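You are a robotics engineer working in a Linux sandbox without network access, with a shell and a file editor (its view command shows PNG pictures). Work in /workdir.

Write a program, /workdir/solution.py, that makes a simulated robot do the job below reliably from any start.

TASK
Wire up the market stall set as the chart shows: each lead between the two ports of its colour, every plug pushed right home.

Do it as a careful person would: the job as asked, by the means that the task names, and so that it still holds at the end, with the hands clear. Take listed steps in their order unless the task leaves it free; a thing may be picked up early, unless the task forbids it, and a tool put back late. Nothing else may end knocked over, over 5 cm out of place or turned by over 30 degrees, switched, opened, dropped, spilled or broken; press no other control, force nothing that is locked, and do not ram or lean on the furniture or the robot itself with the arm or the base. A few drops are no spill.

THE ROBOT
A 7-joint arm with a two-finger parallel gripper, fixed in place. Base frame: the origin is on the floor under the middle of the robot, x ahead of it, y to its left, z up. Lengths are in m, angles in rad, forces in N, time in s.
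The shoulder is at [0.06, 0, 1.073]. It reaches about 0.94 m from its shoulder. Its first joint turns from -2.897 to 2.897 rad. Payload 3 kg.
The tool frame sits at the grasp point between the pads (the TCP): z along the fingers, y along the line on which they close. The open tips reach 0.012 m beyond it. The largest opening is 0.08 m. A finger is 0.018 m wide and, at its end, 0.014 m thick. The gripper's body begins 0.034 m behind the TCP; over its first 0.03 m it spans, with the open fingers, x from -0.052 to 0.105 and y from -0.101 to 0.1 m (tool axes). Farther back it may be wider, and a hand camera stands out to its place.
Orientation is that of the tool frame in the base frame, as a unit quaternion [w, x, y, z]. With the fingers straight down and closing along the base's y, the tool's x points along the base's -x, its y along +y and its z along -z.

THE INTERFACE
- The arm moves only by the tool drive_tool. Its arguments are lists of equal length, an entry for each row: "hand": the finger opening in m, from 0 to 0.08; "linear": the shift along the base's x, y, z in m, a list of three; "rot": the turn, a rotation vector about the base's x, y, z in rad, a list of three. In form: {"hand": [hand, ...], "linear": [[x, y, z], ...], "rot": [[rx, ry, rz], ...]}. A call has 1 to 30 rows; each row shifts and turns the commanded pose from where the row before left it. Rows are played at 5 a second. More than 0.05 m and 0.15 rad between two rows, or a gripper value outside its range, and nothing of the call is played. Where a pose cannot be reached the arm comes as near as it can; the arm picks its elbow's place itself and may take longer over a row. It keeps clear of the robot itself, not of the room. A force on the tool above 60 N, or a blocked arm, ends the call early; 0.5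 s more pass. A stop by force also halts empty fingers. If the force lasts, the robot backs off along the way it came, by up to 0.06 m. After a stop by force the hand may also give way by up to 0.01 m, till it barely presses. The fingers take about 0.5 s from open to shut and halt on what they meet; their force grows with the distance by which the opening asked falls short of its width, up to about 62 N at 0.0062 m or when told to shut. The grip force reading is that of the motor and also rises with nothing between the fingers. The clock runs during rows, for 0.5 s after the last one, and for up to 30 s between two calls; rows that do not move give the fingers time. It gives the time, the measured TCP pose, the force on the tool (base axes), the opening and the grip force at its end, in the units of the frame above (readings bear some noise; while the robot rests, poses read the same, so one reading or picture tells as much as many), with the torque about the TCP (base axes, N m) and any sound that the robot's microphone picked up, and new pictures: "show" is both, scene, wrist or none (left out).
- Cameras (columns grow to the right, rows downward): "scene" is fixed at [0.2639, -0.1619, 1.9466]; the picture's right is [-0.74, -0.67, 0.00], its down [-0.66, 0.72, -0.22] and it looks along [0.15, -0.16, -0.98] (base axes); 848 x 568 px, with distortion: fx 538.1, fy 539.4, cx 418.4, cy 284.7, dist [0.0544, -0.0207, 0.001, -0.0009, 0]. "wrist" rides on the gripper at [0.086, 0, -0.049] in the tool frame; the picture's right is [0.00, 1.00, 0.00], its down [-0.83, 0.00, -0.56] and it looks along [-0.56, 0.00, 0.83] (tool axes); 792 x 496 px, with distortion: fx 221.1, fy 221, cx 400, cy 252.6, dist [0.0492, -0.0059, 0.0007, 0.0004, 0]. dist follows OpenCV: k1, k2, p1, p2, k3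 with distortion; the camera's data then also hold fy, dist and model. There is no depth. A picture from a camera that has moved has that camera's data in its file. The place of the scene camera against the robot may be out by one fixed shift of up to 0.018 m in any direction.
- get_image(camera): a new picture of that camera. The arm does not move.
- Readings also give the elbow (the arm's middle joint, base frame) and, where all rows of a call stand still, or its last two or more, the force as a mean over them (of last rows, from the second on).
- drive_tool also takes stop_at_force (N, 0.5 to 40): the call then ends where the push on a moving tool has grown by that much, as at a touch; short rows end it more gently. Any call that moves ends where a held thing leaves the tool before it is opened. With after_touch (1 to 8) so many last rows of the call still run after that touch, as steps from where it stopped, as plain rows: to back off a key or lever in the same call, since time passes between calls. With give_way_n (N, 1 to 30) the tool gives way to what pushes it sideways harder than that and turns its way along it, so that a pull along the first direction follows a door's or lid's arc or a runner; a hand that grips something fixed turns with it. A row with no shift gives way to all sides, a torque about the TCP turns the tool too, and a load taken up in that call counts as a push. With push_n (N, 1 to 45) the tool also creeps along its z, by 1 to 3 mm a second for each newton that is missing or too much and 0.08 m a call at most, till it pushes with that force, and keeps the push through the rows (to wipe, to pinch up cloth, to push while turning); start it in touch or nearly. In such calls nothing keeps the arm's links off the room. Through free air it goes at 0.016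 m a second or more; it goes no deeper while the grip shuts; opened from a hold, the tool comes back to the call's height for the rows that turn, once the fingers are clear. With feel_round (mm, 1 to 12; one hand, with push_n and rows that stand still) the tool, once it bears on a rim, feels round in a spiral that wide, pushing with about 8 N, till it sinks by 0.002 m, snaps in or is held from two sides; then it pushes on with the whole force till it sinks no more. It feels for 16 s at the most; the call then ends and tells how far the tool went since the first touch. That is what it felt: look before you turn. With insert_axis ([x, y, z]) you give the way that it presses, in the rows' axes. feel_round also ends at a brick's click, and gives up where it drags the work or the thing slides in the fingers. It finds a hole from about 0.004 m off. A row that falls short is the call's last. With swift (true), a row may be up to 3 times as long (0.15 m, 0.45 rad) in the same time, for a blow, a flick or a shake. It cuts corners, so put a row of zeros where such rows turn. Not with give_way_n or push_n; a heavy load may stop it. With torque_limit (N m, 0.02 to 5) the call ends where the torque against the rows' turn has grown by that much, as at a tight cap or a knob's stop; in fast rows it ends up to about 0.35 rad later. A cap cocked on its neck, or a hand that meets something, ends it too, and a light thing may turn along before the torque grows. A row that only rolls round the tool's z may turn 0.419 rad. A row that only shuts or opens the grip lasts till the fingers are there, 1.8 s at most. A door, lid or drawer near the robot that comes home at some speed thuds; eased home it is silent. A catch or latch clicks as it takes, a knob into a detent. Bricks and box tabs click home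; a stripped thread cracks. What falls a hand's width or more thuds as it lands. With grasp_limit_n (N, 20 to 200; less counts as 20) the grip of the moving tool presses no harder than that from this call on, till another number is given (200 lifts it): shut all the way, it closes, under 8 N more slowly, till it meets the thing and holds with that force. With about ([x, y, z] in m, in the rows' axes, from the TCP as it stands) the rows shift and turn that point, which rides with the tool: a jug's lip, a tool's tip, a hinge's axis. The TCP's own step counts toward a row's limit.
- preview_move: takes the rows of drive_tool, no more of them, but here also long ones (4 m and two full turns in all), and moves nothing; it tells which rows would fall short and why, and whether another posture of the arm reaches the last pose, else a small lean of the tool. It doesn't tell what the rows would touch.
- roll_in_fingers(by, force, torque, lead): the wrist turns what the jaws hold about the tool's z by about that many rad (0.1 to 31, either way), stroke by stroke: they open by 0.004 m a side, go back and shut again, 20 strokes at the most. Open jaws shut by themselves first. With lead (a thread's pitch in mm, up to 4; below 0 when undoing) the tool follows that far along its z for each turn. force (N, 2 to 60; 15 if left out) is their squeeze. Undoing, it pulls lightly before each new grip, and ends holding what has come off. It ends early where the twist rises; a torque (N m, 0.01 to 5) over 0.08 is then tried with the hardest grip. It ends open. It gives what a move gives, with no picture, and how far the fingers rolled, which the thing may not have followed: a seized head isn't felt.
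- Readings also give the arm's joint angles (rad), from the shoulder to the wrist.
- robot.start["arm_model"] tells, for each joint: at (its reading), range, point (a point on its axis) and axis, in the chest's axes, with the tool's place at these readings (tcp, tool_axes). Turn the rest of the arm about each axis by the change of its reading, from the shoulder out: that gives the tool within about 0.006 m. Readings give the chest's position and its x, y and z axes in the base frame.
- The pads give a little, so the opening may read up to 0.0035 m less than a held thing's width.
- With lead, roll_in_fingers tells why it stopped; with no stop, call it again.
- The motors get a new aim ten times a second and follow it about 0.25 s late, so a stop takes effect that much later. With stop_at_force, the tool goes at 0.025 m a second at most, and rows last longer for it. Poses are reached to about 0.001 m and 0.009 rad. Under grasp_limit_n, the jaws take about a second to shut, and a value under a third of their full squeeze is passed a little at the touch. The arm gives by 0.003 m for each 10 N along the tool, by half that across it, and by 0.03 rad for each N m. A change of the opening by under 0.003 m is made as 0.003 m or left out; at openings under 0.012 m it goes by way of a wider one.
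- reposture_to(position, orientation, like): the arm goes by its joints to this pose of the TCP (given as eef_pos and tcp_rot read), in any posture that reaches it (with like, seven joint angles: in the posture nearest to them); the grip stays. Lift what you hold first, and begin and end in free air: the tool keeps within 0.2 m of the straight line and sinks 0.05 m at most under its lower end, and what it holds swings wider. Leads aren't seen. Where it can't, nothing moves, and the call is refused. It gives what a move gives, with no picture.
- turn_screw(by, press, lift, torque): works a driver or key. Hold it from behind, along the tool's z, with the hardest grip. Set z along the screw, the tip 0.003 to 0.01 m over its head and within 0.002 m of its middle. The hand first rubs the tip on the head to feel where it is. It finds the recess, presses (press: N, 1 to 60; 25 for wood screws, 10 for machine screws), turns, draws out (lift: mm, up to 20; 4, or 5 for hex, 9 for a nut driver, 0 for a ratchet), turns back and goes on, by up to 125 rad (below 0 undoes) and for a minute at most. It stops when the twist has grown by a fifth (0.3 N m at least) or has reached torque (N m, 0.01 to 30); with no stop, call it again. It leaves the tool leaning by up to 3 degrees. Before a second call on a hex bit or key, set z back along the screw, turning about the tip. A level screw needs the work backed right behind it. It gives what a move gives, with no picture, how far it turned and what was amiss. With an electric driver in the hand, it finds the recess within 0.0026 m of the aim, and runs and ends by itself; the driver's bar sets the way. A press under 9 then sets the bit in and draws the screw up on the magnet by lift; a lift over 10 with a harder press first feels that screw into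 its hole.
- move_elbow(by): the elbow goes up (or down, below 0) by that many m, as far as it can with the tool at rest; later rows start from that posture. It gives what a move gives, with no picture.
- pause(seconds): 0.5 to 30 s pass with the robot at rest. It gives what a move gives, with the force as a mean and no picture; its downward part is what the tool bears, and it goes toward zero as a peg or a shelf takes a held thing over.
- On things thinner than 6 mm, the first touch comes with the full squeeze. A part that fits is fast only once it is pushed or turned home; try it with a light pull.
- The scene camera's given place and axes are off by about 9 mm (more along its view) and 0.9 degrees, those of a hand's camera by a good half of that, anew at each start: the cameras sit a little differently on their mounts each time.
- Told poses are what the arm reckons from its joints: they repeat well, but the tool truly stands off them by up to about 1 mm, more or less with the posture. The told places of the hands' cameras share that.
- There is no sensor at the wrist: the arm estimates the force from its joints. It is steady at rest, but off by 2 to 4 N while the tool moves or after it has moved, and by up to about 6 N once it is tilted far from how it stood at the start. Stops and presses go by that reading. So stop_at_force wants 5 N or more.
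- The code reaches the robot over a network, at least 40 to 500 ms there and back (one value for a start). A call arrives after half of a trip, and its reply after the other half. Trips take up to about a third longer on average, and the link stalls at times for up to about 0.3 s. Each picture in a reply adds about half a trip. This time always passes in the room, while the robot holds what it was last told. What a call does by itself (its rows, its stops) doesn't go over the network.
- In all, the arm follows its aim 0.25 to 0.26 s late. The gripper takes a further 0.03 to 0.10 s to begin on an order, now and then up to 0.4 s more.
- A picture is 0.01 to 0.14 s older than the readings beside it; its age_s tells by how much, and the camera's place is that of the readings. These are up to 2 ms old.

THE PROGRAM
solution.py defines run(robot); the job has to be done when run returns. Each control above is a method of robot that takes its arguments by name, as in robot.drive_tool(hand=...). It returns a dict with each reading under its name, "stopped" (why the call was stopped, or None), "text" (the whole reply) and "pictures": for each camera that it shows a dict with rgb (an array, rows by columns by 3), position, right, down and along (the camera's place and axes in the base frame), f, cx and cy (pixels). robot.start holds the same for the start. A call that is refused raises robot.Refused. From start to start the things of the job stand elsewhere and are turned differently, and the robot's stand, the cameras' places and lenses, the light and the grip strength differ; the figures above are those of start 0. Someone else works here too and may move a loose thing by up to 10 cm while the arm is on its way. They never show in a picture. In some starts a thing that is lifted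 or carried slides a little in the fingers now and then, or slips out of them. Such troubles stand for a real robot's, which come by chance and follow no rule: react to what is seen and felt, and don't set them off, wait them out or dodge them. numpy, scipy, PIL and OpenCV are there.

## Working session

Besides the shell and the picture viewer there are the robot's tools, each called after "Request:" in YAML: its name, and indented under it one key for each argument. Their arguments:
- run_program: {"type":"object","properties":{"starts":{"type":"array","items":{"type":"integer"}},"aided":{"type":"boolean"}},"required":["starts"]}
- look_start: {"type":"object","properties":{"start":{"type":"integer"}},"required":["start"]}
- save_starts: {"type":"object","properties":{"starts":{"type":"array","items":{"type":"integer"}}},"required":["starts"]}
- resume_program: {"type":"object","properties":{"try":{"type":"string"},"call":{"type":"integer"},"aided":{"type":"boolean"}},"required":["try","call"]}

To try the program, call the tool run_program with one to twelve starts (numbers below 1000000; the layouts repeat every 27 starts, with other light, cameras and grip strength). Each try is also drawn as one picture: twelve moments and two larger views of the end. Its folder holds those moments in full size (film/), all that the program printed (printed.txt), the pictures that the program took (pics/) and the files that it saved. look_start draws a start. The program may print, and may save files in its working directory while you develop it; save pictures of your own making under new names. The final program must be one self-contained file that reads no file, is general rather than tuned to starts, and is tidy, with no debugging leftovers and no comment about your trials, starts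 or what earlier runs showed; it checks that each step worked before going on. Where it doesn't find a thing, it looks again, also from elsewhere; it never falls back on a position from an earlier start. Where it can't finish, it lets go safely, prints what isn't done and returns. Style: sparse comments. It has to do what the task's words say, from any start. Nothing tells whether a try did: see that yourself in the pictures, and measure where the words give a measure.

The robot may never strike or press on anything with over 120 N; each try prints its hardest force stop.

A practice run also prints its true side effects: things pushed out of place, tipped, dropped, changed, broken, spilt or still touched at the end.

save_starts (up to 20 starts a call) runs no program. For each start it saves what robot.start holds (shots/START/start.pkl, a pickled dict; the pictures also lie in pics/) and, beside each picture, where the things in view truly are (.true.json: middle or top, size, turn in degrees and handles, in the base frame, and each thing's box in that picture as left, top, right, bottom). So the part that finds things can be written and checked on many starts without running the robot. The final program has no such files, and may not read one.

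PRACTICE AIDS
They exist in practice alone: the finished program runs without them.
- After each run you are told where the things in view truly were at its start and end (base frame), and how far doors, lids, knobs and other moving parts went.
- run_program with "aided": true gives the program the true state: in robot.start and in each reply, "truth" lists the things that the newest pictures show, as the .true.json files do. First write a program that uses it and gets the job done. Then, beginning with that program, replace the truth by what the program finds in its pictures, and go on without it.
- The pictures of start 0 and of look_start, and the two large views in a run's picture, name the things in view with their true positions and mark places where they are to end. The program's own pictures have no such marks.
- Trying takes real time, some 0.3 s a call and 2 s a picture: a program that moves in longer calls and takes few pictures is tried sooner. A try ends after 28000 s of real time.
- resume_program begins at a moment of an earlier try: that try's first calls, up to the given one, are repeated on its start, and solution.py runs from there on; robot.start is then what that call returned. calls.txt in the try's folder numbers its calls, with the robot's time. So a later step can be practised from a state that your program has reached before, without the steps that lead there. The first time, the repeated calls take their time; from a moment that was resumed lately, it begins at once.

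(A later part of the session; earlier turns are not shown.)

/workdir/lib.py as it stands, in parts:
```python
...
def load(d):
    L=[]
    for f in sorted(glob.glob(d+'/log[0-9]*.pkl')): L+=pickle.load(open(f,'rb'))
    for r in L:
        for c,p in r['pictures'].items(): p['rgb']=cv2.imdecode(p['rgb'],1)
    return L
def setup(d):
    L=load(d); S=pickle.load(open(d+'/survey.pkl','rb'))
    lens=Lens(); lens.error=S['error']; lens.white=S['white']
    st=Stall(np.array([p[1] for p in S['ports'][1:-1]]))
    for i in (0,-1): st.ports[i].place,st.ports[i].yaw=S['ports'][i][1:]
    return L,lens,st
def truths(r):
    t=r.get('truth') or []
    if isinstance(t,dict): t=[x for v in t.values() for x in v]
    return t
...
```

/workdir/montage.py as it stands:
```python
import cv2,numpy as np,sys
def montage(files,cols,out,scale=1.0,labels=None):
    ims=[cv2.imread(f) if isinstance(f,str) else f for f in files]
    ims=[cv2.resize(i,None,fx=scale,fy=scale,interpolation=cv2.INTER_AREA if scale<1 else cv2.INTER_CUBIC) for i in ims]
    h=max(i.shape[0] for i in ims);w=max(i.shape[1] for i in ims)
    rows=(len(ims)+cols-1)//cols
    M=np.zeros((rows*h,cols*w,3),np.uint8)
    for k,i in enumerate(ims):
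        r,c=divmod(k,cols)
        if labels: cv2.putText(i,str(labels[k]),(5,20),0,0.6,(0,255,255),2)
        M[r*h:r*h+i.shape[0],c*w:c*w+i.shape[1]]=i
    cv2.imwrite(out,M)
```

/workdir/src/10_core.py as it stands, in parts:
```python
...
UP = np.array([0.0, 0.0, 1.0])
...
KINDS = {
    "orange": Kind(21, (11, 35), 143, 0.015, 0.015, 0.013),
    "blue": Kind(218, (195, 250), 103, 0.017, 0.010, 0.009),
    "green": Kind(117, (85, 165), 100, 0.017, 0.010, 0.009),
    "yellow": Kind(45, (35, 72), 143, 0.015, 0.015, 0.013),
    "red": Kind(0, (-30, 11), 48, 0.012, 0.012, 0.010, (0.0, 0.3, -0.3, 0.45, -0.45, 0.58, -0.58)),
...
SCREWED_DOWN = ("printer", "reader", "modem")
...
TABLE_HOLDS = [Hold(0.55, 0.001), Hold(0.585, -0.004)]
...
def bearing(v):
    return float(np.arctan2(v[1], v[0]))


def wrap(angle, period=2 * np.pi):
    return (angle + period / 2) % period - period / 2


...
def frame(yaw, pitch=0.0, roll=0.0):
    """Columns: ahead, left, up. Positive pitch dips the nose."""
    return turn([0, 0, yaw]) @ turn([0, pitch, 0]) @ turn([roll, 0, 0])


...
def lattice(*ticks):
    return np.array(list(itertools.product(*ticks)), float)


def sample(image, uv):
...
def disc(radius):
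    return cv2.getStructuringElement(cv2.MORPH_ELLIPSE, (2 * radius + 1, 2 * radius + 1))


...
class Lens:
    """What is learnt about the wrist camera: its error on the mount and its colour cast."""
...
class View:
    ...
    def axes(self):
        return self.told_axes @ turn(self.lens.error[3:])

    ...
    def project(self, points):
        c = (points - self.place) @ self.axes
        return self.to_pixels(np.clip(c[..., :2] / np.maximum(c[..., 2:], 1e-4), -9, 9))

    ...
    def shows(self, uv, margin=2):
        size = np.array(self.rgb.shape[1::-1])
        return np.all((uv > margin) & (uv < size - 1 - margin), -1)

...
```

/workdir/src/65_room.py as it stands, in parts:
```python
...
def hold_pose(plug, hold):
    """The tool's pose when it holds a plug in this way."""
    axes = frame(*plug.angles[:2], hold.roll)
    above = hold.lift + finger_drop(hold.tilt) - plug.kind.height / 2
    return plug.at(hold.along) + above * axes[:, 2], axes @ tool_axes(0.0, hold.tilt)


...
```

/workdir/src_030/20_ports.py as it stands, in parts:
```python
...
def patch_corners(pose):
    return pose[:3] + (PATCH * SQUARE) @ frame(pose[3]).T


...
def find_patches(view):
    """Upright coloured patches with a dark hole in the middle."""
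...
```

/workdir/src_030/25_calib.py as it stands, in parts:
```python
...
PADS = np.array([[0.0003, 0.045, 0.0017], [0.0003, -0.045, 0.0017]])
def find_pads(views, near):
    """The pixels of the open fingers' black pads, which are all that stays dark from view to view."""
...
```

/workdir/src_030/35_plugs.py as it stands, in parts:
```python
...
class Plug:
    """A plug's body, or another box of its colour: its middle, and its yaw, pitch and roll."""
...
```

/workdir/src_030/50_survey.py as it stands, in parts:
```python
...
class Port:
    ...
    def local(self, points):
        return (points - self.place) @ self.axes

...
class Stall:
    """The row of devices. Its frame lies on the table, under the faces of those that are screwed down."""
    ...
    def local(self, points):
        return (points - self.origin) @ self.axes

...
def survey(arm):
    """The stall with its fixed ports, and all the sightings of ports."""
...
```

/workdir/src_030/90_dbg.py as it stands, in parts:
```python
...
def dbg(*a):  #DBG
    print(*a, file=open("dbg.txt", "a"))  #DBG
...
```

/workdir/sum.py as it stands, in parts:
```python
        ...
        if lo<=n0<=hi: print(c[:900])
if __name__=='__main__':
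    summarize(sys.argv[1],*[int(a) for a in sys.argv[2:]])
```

```bash
cd /workdir && cat > t40.py <<'E'
# pad masks
from lib import *
ims=[]
for d in sorted(sum((glob.glob('runs/%s*'%p) for p in sys.argv[1:]),[])):
    L=pickle.load(open(d+'/log00.pkl','rb')); lens=Lens()
    V=[]
    for r in L[3:15]:
        p=r['pictures'].get('wrist')
        if p: p['rgb']=cv2.imdecode(p['rgb'],1); V.append(View(p,lens))
    grey=np.max([cv2.cvtColor(v.rgb,cv2.COLOR_RGB2GRAY) for v in V],0)
    r=L[14]; w,x,y,z=r['tcp_rot']; ax=Rotation.from_quat([x,y,z,w]).as_matrix()
    near=V[-1].project(np.array(r['eef_pos'])+PADS@ax.T)
    dark,pale=np.percentile(sample(grey,near[:,None]+lattice(range(-45,46),range(-45,46))),[8,55])
    m=cv2.morphologyEx(np.uint8(grey<0.62*dark+0.38*pale),cv2.MORPH_OPEN,disc(2))
    n,lab,stats,mid=cv2.connectedComponentsWithStats(m)
    print(d[5:],dark,pale,[(int(s[4]),*np.round(c,1).tolist()) for s,c in zip(stats,mid) if 1000<s[4]<5000],r['gripper_width'])
    im=cv2.cvtColor(grey,cv2.COLOR_GRAY2BGR); cv2.drawContours(im,cv2.findContours(m,cv2.RETR_LIST,cv2.CHAIN_APPROX_NONE)[0],-1,(0,0,255),1)
    ims.append(cv2.resize(im[290:450,220:580],None,fx=2,fy=2,interpolation=cv2.INTER_NEAREST))
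ims+= [ims[0]*0]*(len(ims)%2)
cv2.imwrite('viz/a.png',np.vstack([np.hstack(ims[i:i+2]) for i in range(0,len(ims),2)]))
E
python t40.py 041_start1020 041_start1018 041_start1019 041_start1021
```

```text
041_start1018 31.0 174.0 [(2815, 276.4, 363.1), (2836, 522.0, 363.8)] 0.0801
041_start1019 29.0 168.0 [(2296, 510.3, 359.0), (2366, 280.4, 359.5)] 0.0801
041_start1020 22.0 143.0 [(1938, 515.0, 342.1), (1774, 302.7, 343.3)] 0.08
041_start1021 21.0 170.0 [(2276, 293.1, 357.6), (2467, 521.6, 357.9)] 0.08
```

View /workdir/viz/a.png

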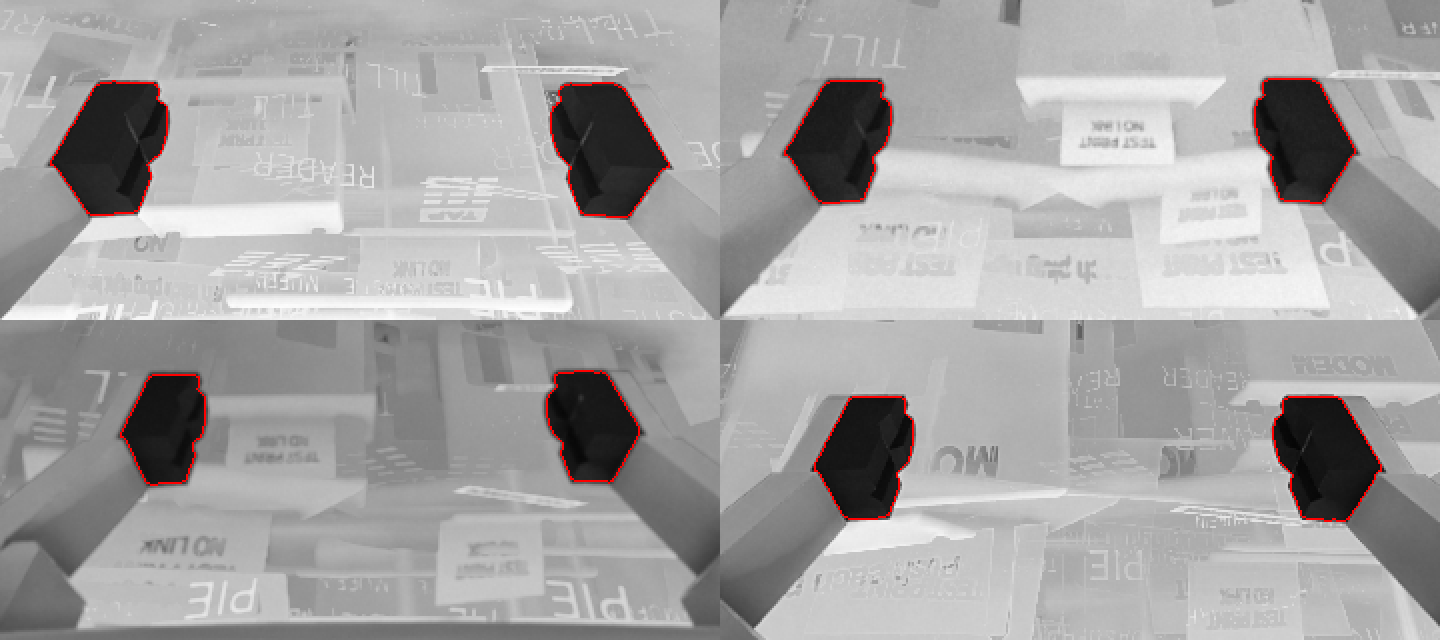

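```bash
cd /workdir && cat > t41.py <<'E'
from lib import *
d=glob.glob('runs/'+sys.argv[1]+'*')[0]
L,lens,st=setup(d)
idx=[i for i,r in enumerate(L[:int(sys.argv[2])]) if 'wrist' in r['pictures'] and i>=2]
P=[]
for i in idx:
    v=View(L[i]['pictures']['wrist'],lens); v.i=i; P+=find_patches(v)
for i in idx:
    o=[]
    for p in P:
        if p['view'].i==i:
            k=int(np.argmin([np.linalg.norm(q.place-p['pose'][:3]) for q in st.ports])); q=st.ports[k]
            if q.device in SCREWED_DOWN and np.linalg.norm(q.place-p['pose'][:3])<0.03:
                e=(p['view'].project(patch_corners(np.r_[q.place,q.yaw]))-p['quad']).mean(0); o.append('%d(%.1f,%.1f)'%(k,*e))
    if o: print(i,'t%.0f'%L[i]['time'],'w%.0f'%(L[i]['gripper_width']*1e3),*o)
print('level',st.level,np.mean([x['centre'][2]-KINDS[x['name'].split()[0]].height/2 for x in truths(L[0]) if 'plug' in x['name']]))
W=[i for i,r in enumerate(L) if 'wrist' in r['pictures'] and r['gripper_width']>0.0795]
for k in range(0,len(W)-5,8):
    V=[View(L[i]['pictures']['wrist'],lens) for i in W[k:k+8]]; r=L[W[k]]; w,x,y,z=r['tcp_rot']; ax=Rotation.from_quat([x,y,z,w]).as_matrix()
    print(W[k],np.round(find_pads(V,V[0].project(np.array(r['eef_pos'])+PADS@ax.T)),1).tolist())
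E
python t41.py 041_start1020 130
```

```text
2 t5 w80 8(0.7,-0.3) 7(0.4,-0.2) 1(-0.1,-0.2) 6(0.3,-0.4) 2(0.1,-0.3)
3 t8 w80 1(0.0,0.0) 6(-0.4,-0.2) 2(0.0,-0.3)
4 t12 w80 8(0.2,0.2) 7(0.3,0.2) 6(0.2,0.4) 2(-0.1,0.5)
5 t15 w80 8(0.0,-0.4) 6(0.2,-0.3)
6 t17 w80 8(-0.2,0.2) 7(-0.2,0.2) 6(-0.6,0.3)
7 t20 w80 7(-0.0,-0.1) 6(0.2,0.1)
8 t22 w80 6(0.1,-0.1)
9 t25 w80 7(-0.0,-0.3) 6(-0.1,0.0) 2(-0.0,0.2)
10 t28 w80 7(0.2,0.3) 2(-0.3,0.3)
11 t31 w80 2(-0.0,-0.1)
12 t34 w80 1(0.0,0.0) 2(0.1,-0.0)
13 t36 w80 1(0.1,0.1) 2(0.3,-0.1)
14 t39 w80 1(0.0,0.1) 2(0.0,0.2)
15 t42 w80 1(0.1,0.1) 2(0.2,0.1)
16 t46 w80 8(0.8,-0.6) 7(0.4,-0.3) 1(0.1,-0.1) 2(0.3,-0.3)
17 t50 w80 8(0.2,-0.4) 6(0.4,-0.2)
18 t54 w80 8(1.3,-1.5) 6(0.4,-1.3)
19 t56 w40 1(-0.4,-1.0) 7(0.8,-1.7) 6(0.5,-1.3) 2(-0.0,-1.1)
23 t65 w14 8(0.4,-2.8) 7(0.1,-2.5) 6(-0.2,-2.2)
24 t68 w14 1(-0.0,-2.6) 6(-0.4,-2.1) 2(0.4,-2.6)
43 t92 w60 7(1.4,-1.6) 1(-0.9,-2.0) 6(0.6,-1.7) 2(-0.3,-1.9)
44 t95 w60 8(1.2,-1.8) 7(0.9,-1.8) 6(0.4,-1.5) 2(-0.4,-1.8)
45 t98 w25 6(-0.6,-3.1)
56 t113 w60 7(1.8,-2.2) 1(-0.5,-2.5) 6(0.8,-2.1) 2(0.1,-2.5)
57 t116 w60 8(2.2,-2.0) 7(1.6,-1.9) 6(1.0,-1.8) 2(1.2,-2.1)
58 t119 w25 6(-0.5,-3.5)
69 t134 w60 7(1.7,-2.1) 1(-0.1,-2.7) 6(0.9,-2.1) 2(0.3,-2.8)
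70 t137 w60 7(1.7,-1.9) 8(2.5,-2.0) 6(1.1,-2.1)
71 t140 w25 6(-1.2,-3.5)
82 t156 w60 7(2.2,-2.0) 1(-0.3,-2.9) 6(1.1,-2.2) 2(0.2,-2.9)
83 t158 w60 7(1.2,-2.0) 8(2.0,-2.2) 6(0.8,-2.1)
84 t161 w80 7(1.6,-1.7) 6(1.2,-2.0)
85 t164 w40 8(2.1,-2.4) 6(1.5,-2.0)
89 t172 w14 8(1.5,-2.4) 7(1.4,-2.0) 6(1.6,-1.8)
109 t198 w80 8(1.2,-1.1) 6(0.9,-0.8) 2(1.1,-0.7)
110 t201 w40 8(1.2,-1.4)
114 t211 w11 8(1.1,-2.7)
115 t214 w11 8(1.4,-2.6)
128 t232 w80 6(0.9,-1.4)
level 0.7334406210206267 0.7339
0 [[515.0, 342.1], [302.7, 343.4]]
8 [[515.0, 342.1], [302.6, 343.2]]
16 [[514.9, 342.3], [302.6, 343.6]]
226 [[514.6, 342.0], [303.1, 343.4]]
341 [[514.0, 342.3], [303.0, 343.4]]
```

```bash
cd /workdir && cat > t.py <<'E'
from lib import *
d=glob.glob('runs/'+sys.argv[1]+'*')[0]
L,lens,st=setup(d)
for i in (2,10,16,17,18,19,23,43,56,84,109,128,226,341):
    r=L[i]; p=r['pictures']['wrist']; w,x,y,z=r['tcp_rot']; ax=Rotation.from_quat([x,y,z,w]).as_matrix()
    print(i,np.round((np.array(p['position'])-r['eef_pos'])@ax*1e3,1),np.round(np.array(p['along'])@ax,4),p['f'],p['cx'],p['cy'],p['age_s'],r['joint angles'],r['chest position'])
E
python t.py 041_start1020; python t41.py 041_start1021 90 | cut -c1-90
```

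```text
2 [ 86.2  -0.2 -49. ] [-0.5626 -0.0009  0.8267] 221.1 400.0 252.6 0.031 [-0.059, 0.159, 0.234, 2.255, -0.169, 0.604, 0.565] [-0.0, -0.0001, 1.073]
10 [ 86.7  -0.1 -48.8] [-0.5629  0.0011  0.8266] 221.1 400.0 252.6 0.012 [1.367, 0.771, -0.908, 2.269, 0.656, 0.241, 0.663] [-0.0, -0.0001, 1.073]
16 [ 86.3  -0.3 -48.7] [-0.5623 -0.0014  0.8269] 221.1 400.0 252.6 0.031 [1.222, 0.0, -1.119, 2.627, -0.033, 0.466, 0.321] [-0.0, -0.0001, 1.073]
17 [ 86.6  -0.2 -48.8] [-0.5623 -0.0016  0.8268] 221.1 400.0 252.6 0.044 [1.218, -0.243, -1.909, 2.513, -0.407, 0.538, -0.168] [-0.0, -0.0001, 1.073]
18 [ 86.4  -0.2 -48.5] [-0.5615 -0.0012  0.8275] 221.1 400.0 252.6 0.021 [2.073, -0.438, -2.234, 2.388, -0.714, 0.532, 0.602] [-0.0, -0.0001, 1.073]
19 [ 86.6  -0.  -48.8] [-0.561  -0.0015  0.8278] 221.1 400.0 252.6 0.014 [2.311, -0.492, -2.522, 2.41, -1.367, 0.169, 0.953] [-0.0, -0.0001, 1.073]
23 [ 86.7   0.2 -48.9] [-0.5625 -0.      0.8267] 221.1 400.0 252.6 0.039 [2.105, -0.73, -2.208, 2.272, -2.032, 0.494, 1.719] [-0.0, -0.0001, 1.073]
43 [ 86.6   0.1 -48.8] [-0.5622 -0.0014  0.8271] 221.1 400.0 252.6 0.032 [2.196, -0.757, -1.986, 2.169, -1.194, 0.789, 1.164] [-0.0, -0.0001, 1.073]
56 [ 86.3  -0.1 -48.9] [-0.5618 -0.0011  0.8273] 221.1 400.0 252.6 0.036 [2.086, -1.093, -1.791, 2.11, -1.449, 1.079, 1.204] [-0.0, -0.0001, 1.073]
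84 [ 86.4  -0.1 -48.9] [-0.5617 -0.0012  0.8273] 221.1 400.0 252.6 0.039 [1.506, -1.164, -1.756, 2.274, -1.4, 1.138, 0.757] [-0.0, -0.0001, 1.073]
109 [ 86.6  -0.2 -48.8] [-0.563  -0.0021  0.8265] 221.1 400.0 252.6 0.014 [1.082, -0.951, -1.655, 2.714, -1.395, 0.944, 0.768] [-0.0001, -0.0, 1.0731]
128 [ 86.6  -0.1 -49. ] [-0.5611 -0.0011  0.8278] 221.1 400.0 252.6 0.042 [1.34, -1.117, -1.721, 2.454, -1.412, 1.1, 0.775] [-0.0001, -0.0, 1.0731]
226 [ 86.6  -0.2 -49.1] [-0.5615 -0.0027  0.8275] 221.1 400.0 252.6 0.023 [2.505, -1.374, -1.737, 1.84, -1.473, 1.349, 1.37] [0.0001, -0.0, 1.0728]
341 [ 86.4  -0.4 -48.8] [-0.5619 -0.0007  0.8273] 221.1 400.0 252.6 0.02 [2.143, -1.326, -1.878, 1.974, -1.794, 0.853, 0.789] [0.0001, -0.0001, 1.0728]
2 t6 w80 8(-0.1,0.1) 7(0.0,0.2) 6(-0.1,0.1)
3 t8 w80 8(-0.1,-0.0) 7(0.2,0.0) 1(0.2,-0.0) 6(-0.1,0.1) 2(0.4,0.0)
4 t12 w80 7(0.0,-0.1) 8(0.1,0.0) 6(0.0,0.1)
5 t14 w80 7(-0.0,-0.0) 8(0.1,-0.0) 6(-0.2,0.0)
6 t16 w80 8(0.1,0.1) 7(0.4,0.1) 6(0.5,0.1)
7 t18 w80 1(0.2,0.0) 7(0.1,-0.1) 8(-0.1,-0.2) 6(0.1,-0.0)
8 t21 w80 6(-0.1,-0.1)
9 t24 w80 1(0.2,-0.3) 7(-0.2,-0.6) 6(-0.1,-0.5)
10 t26 w80 8(-0.1,0.1) 7(0.1,0.2) 2(-0.1,0.2)
11 t29 w80 2(0.3,-0.0)
12 t31 w80 1(0.0,0.4) 2(0.1,0.3)
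13 t34 w80 1(-0.1,-0.3) 2(0.0,-0.3)
14 t36 w80 1(0.0,-0.1) 2(-0.0,-0.2)
19 t52 w80 7(0.4,0.4) 8(0.5,0.2)
20 t54 w80 8(0.3,-0.3)
21 t56 w80 8(0.1,-0.1) 6(-0.0,-0.0)
22 t60 w80 1(0.0,-0.2) 8(0.1,-0.2) 7(0.2,-0.0) 2(0.3,-0.2)
23 t64 w80 1(0.1,-0.2) 2(0.2,-0.2)
24 t67 w80 6(-0.1,0.1) 2(0.2,-0.3)
25 t69 w40 6(0.2,-0.1) 2(0.2,-0.1)
29 t78 w16 1(0.6,0.4)
48 t100 w80 7(0.1,0.2) 6(-0.0,0.1)
49 t102 w40 7(0.6,0.0) 1(0.1,0.0) 6(0.3,0.0)
53 t111 w16 1(0.1,0.3)
70 t132 w40 1(-0.1,-0.4)
74 t140 w14 1(-0.0,-0.2)
level 0.7349794716940877 0.7348000000000001
0 [[521.6, 357.9], [293.1, 357.7]]
8 [[521.6, 358.0], [293.1, 357.6]]
20 [[521.3, 357.9], [293.4, 357.7]]
111 [[521.2, 357.9], [293.3, 357.6]]
```

```bash
cd /workdir && python t36.py 0 041_start1020 | head; python t36.py 15 040 041_start101[3-9] 041_start1021; sed -n '/^== yellow 0/,/seat/p' runs/041_start1020/dbg.txt | head -48 | cut -c1-135 | grep -v preview; tail -22 lib.py
```

```text
041_start1020 y 7 D4 peak22 al0.3 y0.1 z-1.6 yaw1 p-5
041_start1020 r 8 Dkk4 peak11 al-0.3 y-0.6 z0.6 yaw-1 p2
041_start1020 g 6 D4 peak17 al-0.6 y0.2 z-0.8 yaw1 p-5
041_start1020 b 2 D4 peak17 al-0.2 y-0.7 z-1.2 yaw1 p-4
041_start1020 o 1 D4 peak18 al0.6 y0.4 z-0.2 yaw-0 p0
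040_start11 b 2 Dkk4 peak14 al1.7 y0.2 z2.9 yaw2 p1
040_start11 o 1 D4 peak36 al-0.4 y0.7 z1.1 yaw-1 p4
040_start11 y 5 Dk4 peak4 al1.3 y0.7 z-0.1 yaw1 p0
040_start11 r 8 Dkk4 peak9 al0.5 y0.6 z0.8 yaw1 p0
041_start1013 b 3 Dk4 peak11 al-0.3 y1.3 z-0.3 yaw1 p0
041_start1014 o 1 D4 peak16 al0.6 y0.7 z0.7 yaw0 p0
041_start1014 r 8 D4 peak15 al0.4 y0.8 z-1.4 yaw0 p0
041_start1014 y 5 Dk4 peak9 al0.1 y0.0 z0.7 yaw-2 p0
041_start1015 o 1 D4 peak20 al0.4 y2.2 z0.6 yaw1 p0
041_start1015 r 8 D4 peak20 al0.4 y1.5 z-0.3 yaw0 p0
041_start1015 g 6 Dk4 peak14 al0.3 y1.2 z0.5 yaw-1 p0
041_start1017 g 4 Dk4 peak12 al1.0 y-0.8 z-0.8 yaw0 p0
041_start1018 b 2 D4 peak16 al-0.3 y0.7 z0.8 yaw1 p0
041_start1018 y 7 D4 peak16 al0.9 y0.5 z0.7 yaw1 p0
041_start1018 g 4 Dk4 peak14 al-6.6 y-1.4 z-0.4 yaw1 p0
041_start1018 b 2 D4 peak16 al1.1 y0.9 z1.8 yaw-0 p0
041_start1021 y 5 D4 peak16 al-3.0 y1.8 z2.0 yaw1 p5
== yellow 0 t=50
   #18 t=53.5 [ 0.5588 -0.0447  0.8484] err [-0.   0.2 -0. ] F [0.48 0.57 2.37] w 0.08 0.0 P  
  plugs g[-70.  81.] -12 m1.00 y[ -83. -119.] 15 m1.00 y[-106.  -35.] 15 m0.97
  port 5
   #19 t=56.3 [ 0.5561 -0.005   0.8112] err [-0.2  0.2  0.2] F [1.08 0.26 0.34] w 0.04 0.0 P  
  plug [-107.2  -35.6    1.8] [15.4  1.8 -0.6] 0.98
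  grips D4 D4 trace 16
   #20 t=59.1 [ 0.557  -0.0061  0.7713] err [ 0.2 -0.7 -0.3] F [-0.1  0.   1.8] w 0.022 0.0   
   #21 t=60.7 [ 0.557  -0.0045  0.7511] err [ 0.4  0.2 -0.6] F [1.6 1.4 1.5] w 0.022 0.1   
   #22 t=62.5 [ 0.5569 -0.0046  0.7513] err [ 0.3  0.1 -0.4] F [1.45 1.36 1.7 ] w 0.0139 34.2   
   #23 t=65.0 [0.6103 0.0056 0.8182] err [0.1 0.1 0.1] F [ 0.38 -0.22  1.73] w 0.0139 33.6 P  
  sight [] [[-3.7, -1.2, 2.7]]
   #24 t=67.9 [0.625  0.0835 0.8183] err [ 0.  -0.6  0.2] F [ 2.07 -0.1   1.45] w 0.0139 33.5 P  
  sight [] [[-5.3, 1.1, 3.2]]
loose yellow 2 [-3.2 21.4 41.7] 0.30361043083163813
  held [-0.03 -0.19  2.21] [-0. -0.] 0.7
   #25 t=70.8 [0.6346 0.0408 0.7817] err [-0.1 -0.3  0.2] F [ 0.4 -0.1  1.1] w 0.0139 33.9   
   #26 t=71.9 [0.6404 0.0402 0.7816] err [ 0.7 -0.5  0.3] F [ 0.5 -0.6  1.8] w 0.0139 33.7   
      d=-3.0 [-2.2  0.2  0. ] 1.5 0.8 -0.4 
   #27 t=73.1 [0.6438 0.0405 0.7817] err [0.  0.6 0.4] F [0.5 0.  0.1] w 0.0139 34.6   
      d=1.7 [1.1 1.1 0.1] 0.1 -0.6 1.7 
   #28 t=74.1 [0.6449 0.0394 0.7812] err [-0.6 -0.2 -0.1] F [-0.2  0.7  0.4] w 0.0139 34.2   
      d=3.4 [ 2.3  0.2 -0.4] 0.9 -1.2 1.4 
   #29 t=75.0 [0.6462 0.0394 0.7815] err [-0.9  0.1  0.2] F [-2.5  1.1  1.2] w 0.0139 34.0   
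      d=5.1 [ 3.6  0.3 -0.1] 3.3 -1.1 0.6 
   #30 t=76.0 [0.6483 0.0387 0.7814] err [-1.4 -0.1  0.1] F [-2.2  1.7  0.8] w 0.0139 33.7   
      d=7.7 [ 5.8  0.  -0.2] 3.1 -1.8 1.0 
   #31 t=76.9 [0.6486 0.0388 0.7815] err [-3.7  0.5  0.2] F [-11.5   0.4   2.9] w 0.0139 34.7   
      d=10.3 [ 6.1  0.1 -0.2] 12.0 1.1 -1.1 
   #32 t=77.9 [0.6492 0.0386 0.7812] err [-5.6  0.7 -0.1] F [-13.7   1.3   2.2] w 0.0139 33.9   
      d=12.9 [ 6.7  0.  -0.6] 14.3 0.6 -0.4 
   #33 t=78.9 [0.6514 0.0375 0.7813] err [-6.   0.1 -0. ] F [-16.9  -0.8   2.2] w 0.0139 34.2   
      d=15.5 [ 9.  -0.7 -0.6] 17.1 3.3 -0.4 
   #34 t=79.8 [0.6534 0.0363 0.7812] err [-6.5 -0.6 -0.1] F [-19.8  -3.6   2.7] w 0.0139 34.3   
      d=18.1 [11.2 -1.6 -0.7] 19.4 6.6 -0.9 
   #35 t=80.7 [0.6559 0.0355 0.781 ] err [-6.5 -0.5 -0.3] F [-19.1  -2.5   2.1] w 0.0139 34.2   
      d=20.7 [13.8 -1.9 -1. ] 19.0 5.3 -0.3 
   #36 t=81.7 [0.6638 0.0345 0.7808] err [-1.1 -0.8 -0.5] F [-4.3 -1.4  2.6] w 0.0143 33.8   
      d=23.3 [21.8 -1.6 -1. ] 4.6 1.6 -0.8 
   #37 t=82.7 [0.6636 0.0348 0.7808] err [ 0.9 -2.4 -0.5] F [ 2.4 -2.8 -1. ] w 0.0139 33.8   
      d=20.8 [21.5 -1.4 -0.9] -2.3 1.8 2.8 
   #38 t=83.6 [0.6636 0.0347 0.7807] err [ 1.4  0.4 -0.6] F [ 4.4  1.6 -1.7] w 0.0139 33.5   
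      d=20.8 [21.6 -1.4 -1. ] -3.4 -2.9 3.5 
   #39 t=84.5 [0.6636 0.0347 0.7807] err [ 1.2 -1.  -0.6] F [ 4.9 -0.1 -1.7] w 0.0139 33.6   
      d=20.8 [21.6 -1.4 -0.9] -4.2 -1.3 3.5 
   #40 t=85.5 [0.6635 0.0347 0.7807] err [-0.1  0.   0. ] F [ 1.6 -0.1  1.2] w 0.0139 33.8   
   #41 t=87.0 [0.6635 0.0347 0.7807] err [-0.1  0.  -0. ] F [0.93 0.78 1.2 ] w 0.0232 0.2   
    return L
def setup(d):
    L=load(d); S=pickle.load(open(d+'/survey.pkl','rb'))
    lens=Lens(); lens.error=S['error']; lens.white=S['white']
    st=Stall(np.array([p[1] for p in S['ports'][1:-1]]))
    for i in (0,-1): st.ports[i].place,st.ports[i].yaw=S['ports'][i][1:]
    return L,lens,st
def truths(r):
    t=r.get('truth') or []
    if isinstance(t,dict): t=[x for v in t.values() for x in v]
    return t
def true_seat(r,port):
    for x in truths(r):
        if x['name']==port.colour+' plug':
            k=KINDS[port.colour]; l=port.local(np.array(x['centre']))+[(0.038-k.nose)/2,0,0]
            if np.linalg.norm(l)<0.02: return l,x
def draw_box(im,v,port,box,k,col=(255,0,255)):
    C=lattice(*zip(*box))
    for a,b in itertools.combinations(C,2):
        if (a!=b).sum()==1:
            P=port.place+np.linspace(a,b,12)@port.axes.T
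            cv2.polylines(im,[np.int32(((v.project(P)+0.5)*k-0.5)*16)],False,col,1,cv2.LINE_AA,4)
```

```bash
cd /workdir && cat > t42.py <<'E'
# true pose before the mouth for insertions that failed
from lib import *
import re
for d in sorted(sum((glob.glob('runs/%s*'%p) for p in sys.argv[1:]),[])):
    L=[]
    for f in sorted(glob.glob(d+'/log[0-9]*.pkl')): L+=pickle.load(open(f,'rb'))
    S=pickle.load(open(d+'/survey.pkl','rb')); st=Stall(np.array([p[1] for p in S['ports'][1:-1]]))
    for l in open(d+'/dbg.txt'):
        if m:=re.match(r'   #(\d+) ',l): n=int(m.group(1))
        if l.startswith('  port'): k=int(l.split()[1]); pre=None; h=''
        if l.startswith('  held'): h=l.strip()+' @%d'%n
        if l.startswith('      d=') and pre is None:
            v=[float(x) for x in re.findall(r'-?\d+\.?\d*',l)]; r=L[n]; c=st.ports[k].colour
            w,x,y,z=r['tcp_rot']; ax=Rotation.from_quat([x,y,z,w]).as_matrix(); yaw=bearing(np.cross(ax[:,1],UP))
            t=min((x for x in truths(r) if x['name']==c+' plug'),key=lambda x:np.linalg.norm(np.array(x['centre'])-r['eef_pos']))
            pre='#%d in hand %s yaw%.0f p%.0f w%.1f %s'%(n,np.round((np.array(t['centre'])-r['eef_pos'])@frame(yaw)*1e3,1),np.degrees(wrap(np.radians(t['yaw']+90)-yaw,np.pi)),90-t['tilt'],r['gripper_width']*1e3,{k:v for k,v in t.items() if k in('roll','size')})
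        if l.startswith('  FAIL'): print(d[5:],k,pre,h)
E
python t42.py 041_start1018 041_start1019; python - <<'E'
from lib import *
L=pickle.load(open('runs/041_start1019/log03.pkl','rb'))
print([x for x in truths(L[44]) if x['name']=='yellow plug'][0])
for c in 'blue','yellow':
    p=Plug(c,[0,0,0],[0,0,0]); print(c,-hold_pose(p,TABLE_HOLDS[0])[0]*1e3+[(KINDS[c].nose-0.010)*500,0,0])
E
```

```text
041_start1018 2 #315 in hand [ 18.   -0.4 -11.7] yaw1 p0 w15.6 {'size': [0.017, 0.01, 0.047]} held [-0.06 -0.56  0.32] [0.  0.5] 0.56 @313
041_start1018 2 #354 in hand [ 18.1  -0.5 -11.7] yaw0 p1 w15.6 {'size': [0.017, 0.01, 0.047]} held [-0.02 -0.1   0.49] [0.  0.3] 0.7 @352
041_start1018 2 #392 in hand [ 18.    0.5 -12.5] yaw-0 p0 w15.6 {'size': [0.017, 0.01, 0.047]} held [ 0.   -0.14  0.18] [ 0.  -0.6] 0.53 @390
041_start1018 2 #428 in hand [ 19.2   0.7 -11.2] yaw1 p0 w15.6 {'size': [0.017, 0.01, 0.047]} held [-0.06 -0.3   0.45] [ 0.  -0.1] 0.48 @426
041_start1018 2 #466 in hand [ 19.5  -0.1 -11. ] yaw-1 p0 w15.6 {'size': [0.017, 0.01, 0.047]} held [-0.04 -0.34  0.22] [0.  0.5] 0.63 @464
041_start1018 2 #505 in hand [ 18.1  -0.4 -11.6] yaw-0 p0 w15.6 {'size': [0.017, 0.01, 0.047]} held [-0.03 -0.15  0.25] [0.  1.1] 0.57 @503
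041_start1018 2 #540 in hand [ 18.5   0.2 -11.5] yaw-1 p0 w15.6 {'size': [0.017, 0.01, 0.047]} held [ 0.01 -0.54  0.27] [ 0.  -0.5] 0.55 @538
041_start1019 5 #193 in hand [12.  -0.4 -9.6] yaw58 p0 w14.3 {'size': [0.015, 0.015, 0.051]} held [-0.09  0.06  0.6 ] [0.1 0.3] 0.86 @191
041_start1019 7 #291 in hand [  8.3   0.2 -10.5] yaw0 p6 w14.3 {'size': [0.015, 0.015, 0.051]} held [-0.12 -0.27  3.21] [ 0. -1.] 0.78 @289
041_start1019 5 None 
{'name': 'yellow plug', 'centre': [0.688, 0.173, 0.771], 'size': [0.015, 0.015, 0.051], 'yaw': -36.0, 'tilt': 90, 'foot_top_z': [0.764, 0.779]}
blue [ 12.5      0.     -11.3345]
yellow [14.5     0.     -8.8345]
```

```bash
cd /workdir && cat show.py; python - <<'E'
from lib import *
L,lens,st=setup('runs/041_start1019')
for n in list(range(186,196))+list(range(224,262,3))+[265,273,283,313]:
    print(n,*['%s %d %d|'%(np.round(st.local(np.array(x['centre']))*1e3).astype(int),wrap(x['yaw']+90-np.degrees(st.yaw),360),x['tilt']) for x in truths(L[n]) if x['name']=='yellow plug'],np.round(st.local(np.array(L[n]['eef_pos']))*1e3).astype(int),L[n]['gripper_width'])
print([i for i in range(186,345) if L[i]['pictures']])
E
python show.py runs/041_start1019 "[186,187,191,230,263,275]" 0.8
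```

```text
from lib import *
d=sys.argv[1]; L=load(d)
idx=[i for i,r in enumerate(L) if 'wrist' in r['pictures']]
if len(sys.argv)>2:
    sel=eval(sys.argv[2]); idx=[i for i in idx if i in sel]
sc=float(sys.argv[3]) if len(sys.argv)>3 else 0.6
print(idx)
montage([L[i]['pictures']['wrist']['rgb'][::-1,::-1,::-1].copy() for i in idx],int(1600//(792*sc)),'viz/a.png',sc,labels=idx)
186 [ -62 -188    7] -136 90| [ -66 -257    7] -111 90| [ -83 -216  115] 0.0801
187 [ -62 -188    7] -136 90| [ -66 -257    7] -111 90| [ -91 -200   78] 0.0399
188 [ -62 -188    7] -136 90| [ -66 -257    7] -111 90| [ -70 -193   36] 0.0318
189 [ -63 -188    7] 119 90| [ -66 -257    7] -117 90| [ -69 -194   16] 0.0318
190 [ -58 -189    8] 54 90| [ -67 -256    7] -90 90| [ -69 -194   17] 0.0143
191 [-52 -20  77] 60 90| [ -26 -257    7] 15 90| [-64 -20  86] 0.0143
192 [-35  20  40] 57 90| [ -26 -275    7] 5 90| [-47  20  50] 0.0143
193 [-30  19  41] 58 90| [ -29 -293    7] -10 90| [-42  20  51] 0.0143
194 [-26  20  40] 50 90| [ -32 -301    7] -18 90| [-38  20  49] 0.0143
195 [-26  19  40] 42 90| [ -33 -303    7] -19 90| [-38  20  49] 0.0143
224 [-71 -91  29] 22 90| [ -69 -356    8] -18 89| [-83 -90  38] 0.014
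227 [-73 -74   8] 23 88| [ -72 -363    8] -24 88| [-94 -91  64] 0.0231
230 [-74 -73   8] 25 88| [ -72 -363    8] -24 88| [ -86 -173  115] 0.0801
233 [-74 -72   8] 26 88| [ -72 -363    8] -24 88| [-68 -70  18] 0.022
236 [-98 -23   9] 0 88| [-105 -369   11] -66 83| [-92 -23  19] 0.014
239 [-95 -23   7] 34 90| [-103 -374   10] -59 82| [-101 -193  115] 0.0798
242 [-95 -23   7] 34 90| [-103 -374   10] -59 82| [-108  -32   36] 0.0217
245 [-50 -20  77] 1 90| [-113 -371   11] -76 85| [-67 -20  85] 0.014
248 [-24  20  40] 1 90| [-113 -371   11] -76 85| [-40  19  49] 0.014
251 [-19  20  40] 1 90| [-113 -371   11] -76 85| [-35  20  48] 0.014
254 [-12  20  40] 0 90| [-113 -371   11] -76 85| [-28  20  49] 0.014
257 [-12  20  40] 0 90| [-113 -371   11] -76 85| [-28  20  49] 0.014
260 [-12  20  40] 0 90| [-113 -372   11] -76 85| [ -82 -211  105] 0.0801
265 [-12  20  40] 0 90| [-113 -372   11] -76 85| [-126 -415  115] 0.0801
273 [-12  20  40] 1 90| [-121 -363   11] -98 86| [-125 -416  115] 0.0801
283 [-11  11  40] 5 91| [-142 -364   11] -29 81| [-166 -427  115] 0.0798
313 [ -8 -28  40] 18 90| [-220 -358   13] -49 71| [-239 -390  100] 0.0798
[186, 187, 191, 228, 229, 230, 231, 239, 240, 241, 245, 260, 263, 264, 265, 266, 273, 274, 283, 284, 289, 313, 316, 317, 326, 327, 336, 337]
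[186, 187, 191, 230, 263]
```

View /workdir/viz/a.png

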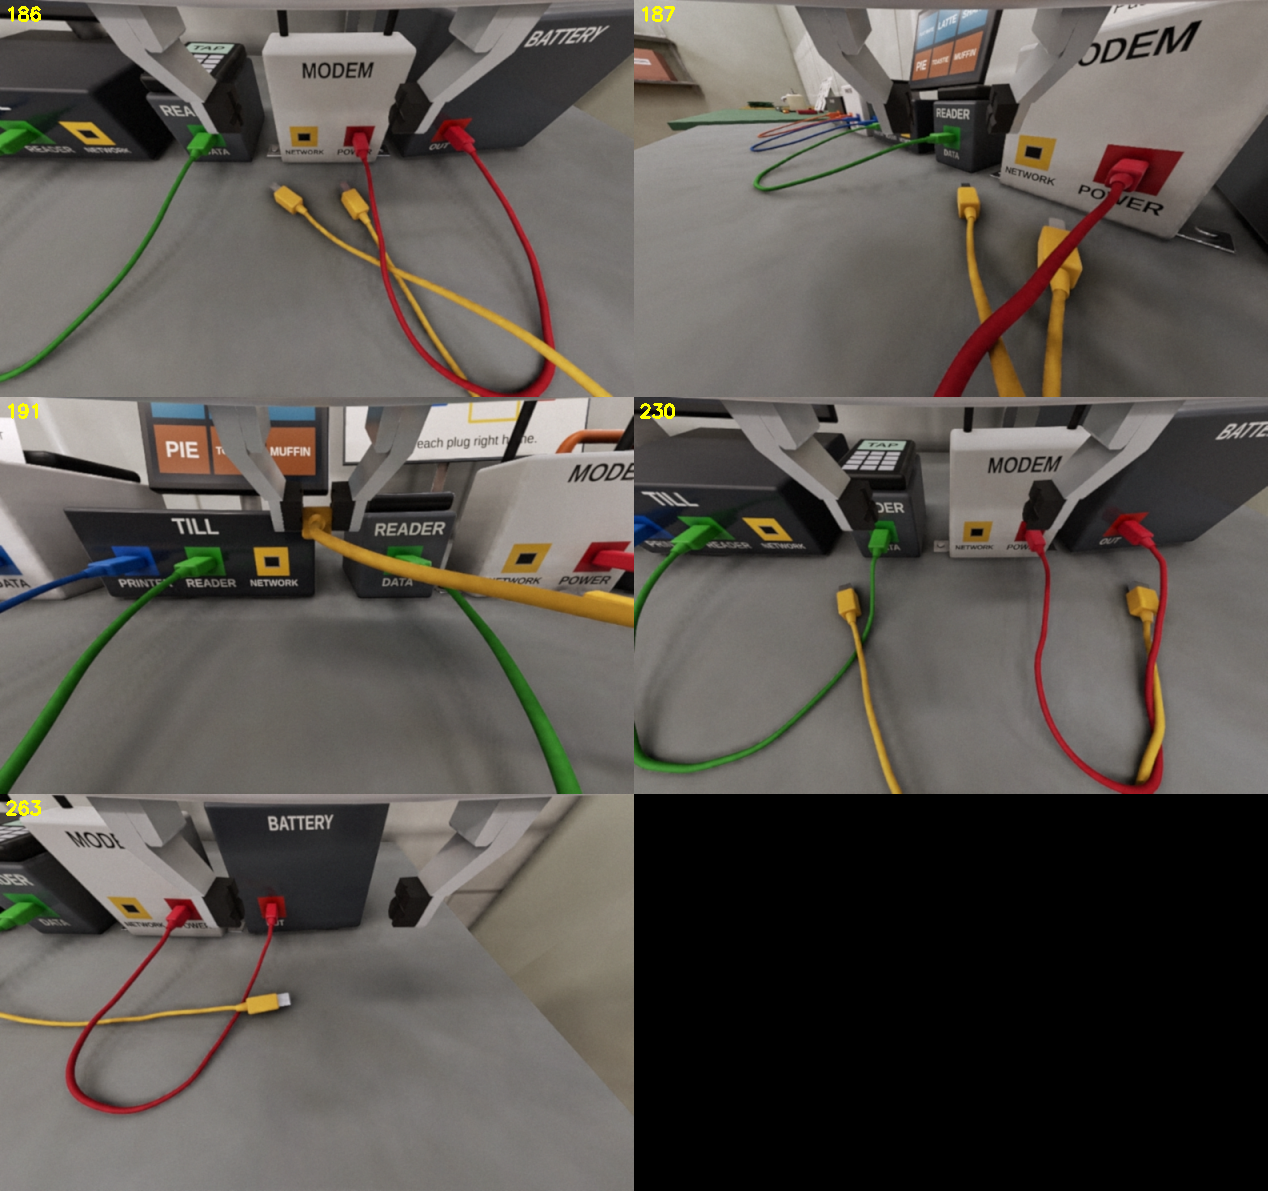

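```bash
cd /workdir && cat > t43.py <<'E'
# top-down mosaic of the table from given views: t43.py RUN:idx,idx ...
from lib import *
def top(v,st,lo=-0.5,hi=0.55,k=1.0):
    a,s=np.mgrid[0.03:-0.42:-0.001/k,hi:lo:-0.001/k]
    P=st.origin+np.stack([a,s,0*s+0.003],-1)@st.axes.T
    uv=v.project(P); im=sample(v.rgb,uv)[...,::-1].copy(); im[~v.shows(uv)]=0
    return im,np.linalg.norm(P-v.place,axis=-1)+9*~v.shows(uv)
if __name__=='__main__':
  ims=[]
  for a in sys.argv[1:]:
    d,idx,c=a.split(':'); L,lens,st=setup(glob.glob('runs/'+d+'*')[0]); c=float(c)
    for i in eval('['+idx+']'):
        while not L[i]['pictures']: i+=1
        im=top(View(L[i]['pictures']['wrist'],lens),st,c-0.22,c+0.22,1.15)[0]; cv2.putText(im,'%s #%d'%(d[-4:],i),(5,18),0,0.6,(0,255,255),2); ims.append(im[:515,:500])
  ims+=[ims[0]*0]*(-len(ims)%3)
  cv2.imwrite('viz/a.png',np.vstack([np.hstack(ims[i:i+3]) for i in range(0,len(ims),3)]))
E
python sum.py 041_start1019 | cut -c1-30 | head -5;python sum.py 041_start1018 | cut -c1-30 | sed -n 3,15p | tr '\n' ' '; python t43.py 041_start1019:18,46,65:-0.18 041_start1018:68,201,241:0.15
```

```text
#18 r0.>9 (-143,-188|-10,3) D1
#27 r1.>9 (-174,-164|1,3)  DRA
#48 r0.>8 (-125,-109|53,1)  1.
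#67 g0.>4 (-133,96|13,3)  0.9:
#86 g0.>6 (-92,-0|-7,2)  1.4:2
#68 b0.>2 (-102,151|-10,2) D10 #78 b1.>2 (-175,151|-0,1)  DRA #100 b0.>3 (-125,61|-24,1)  1. #121 r0.>8 (-73,-283|16,3)  0. #141 r0.>9 (-48,-365|9,0)  1.4 #160 y0.>7 (-128,-144|33,2)  1 #181 y0.>5 (-173,-71|50,3)  1. #201 g0.>6 (-93,148|0,8) D16/b #211 g1.>6 (-114,73|-9,5) D81/ #221 g2.>6 (-197,60|13,1)  0.5 #241 g0.>4 (-151,185|70,2) D67 #251 g1.>4 (-252,156|59,3) D5/ #274 i0 So-0.0 So-0.0 Sb-4.6(m 
```

View /workdir/viz/a.png

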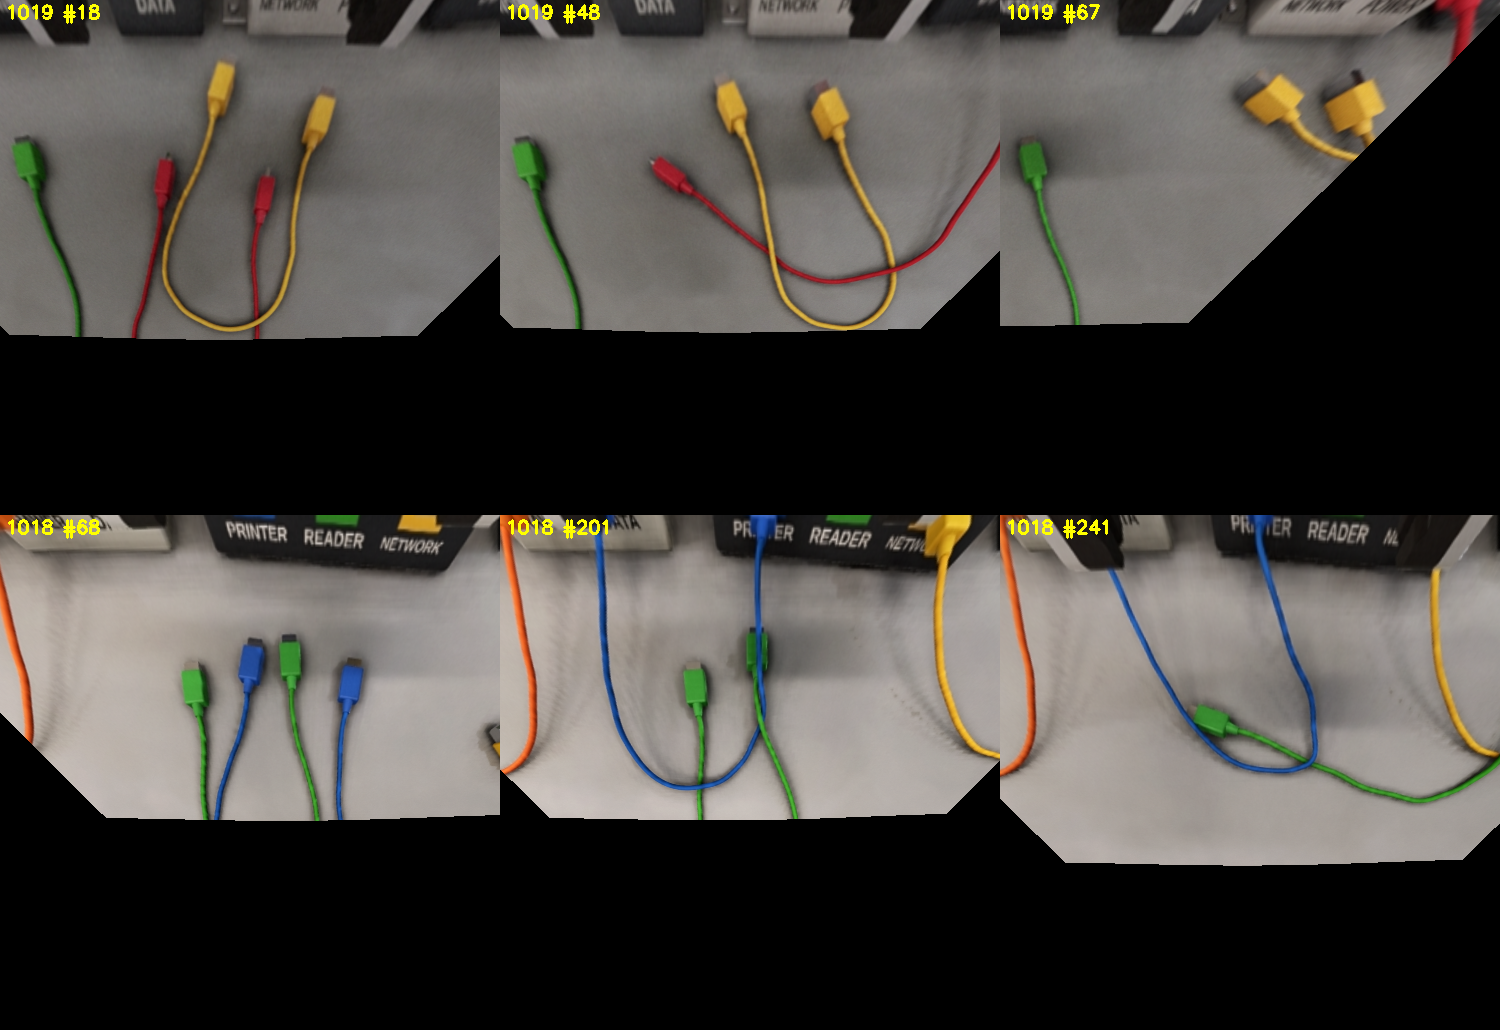

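```bash
cd /workdir && cat > t44.py <<'E'
# crossings in the first views: which colour is continuous
from lib import *
from t43 import top
ims=[]
for d in sorted(sum((glob.glob('runs/%s*'%p) for p in sys.argv[1:]),[])):
    L=pickle.load(open(d+'/log00.pkl','rb'))[:3]
    S=pickle.load(open(d+'/survey.pkl','rb')); st=Stall(np.array([p[1] for p in S['ports'][1:-1]])); lens=Lens(); lens.error=S['error']; lens.white=S['white']
    V=[]
    for r in L:
        p=r['pictures']['wrist']; p['rgb']=cv2.imdecode(p['rgb'],1); V.append(View(p,lens))
    im=top(V[1],st,-0.42,0.55,0.8)[0][30:]; cv2.putText(im,str(int(d.split('start')[1])%27),(5,18),0,0.6,(0,255,255),2); ims.append(im)
ims+=[ims[0]*0]*(-len(ims)%2)
cv2.imwrite('viz/a.png',np.vstack([np.hstack(ims[i:i+2]) for i in range(0,len(ims),2)]))
E
python t44.py 041
```

```text
(no output)
```

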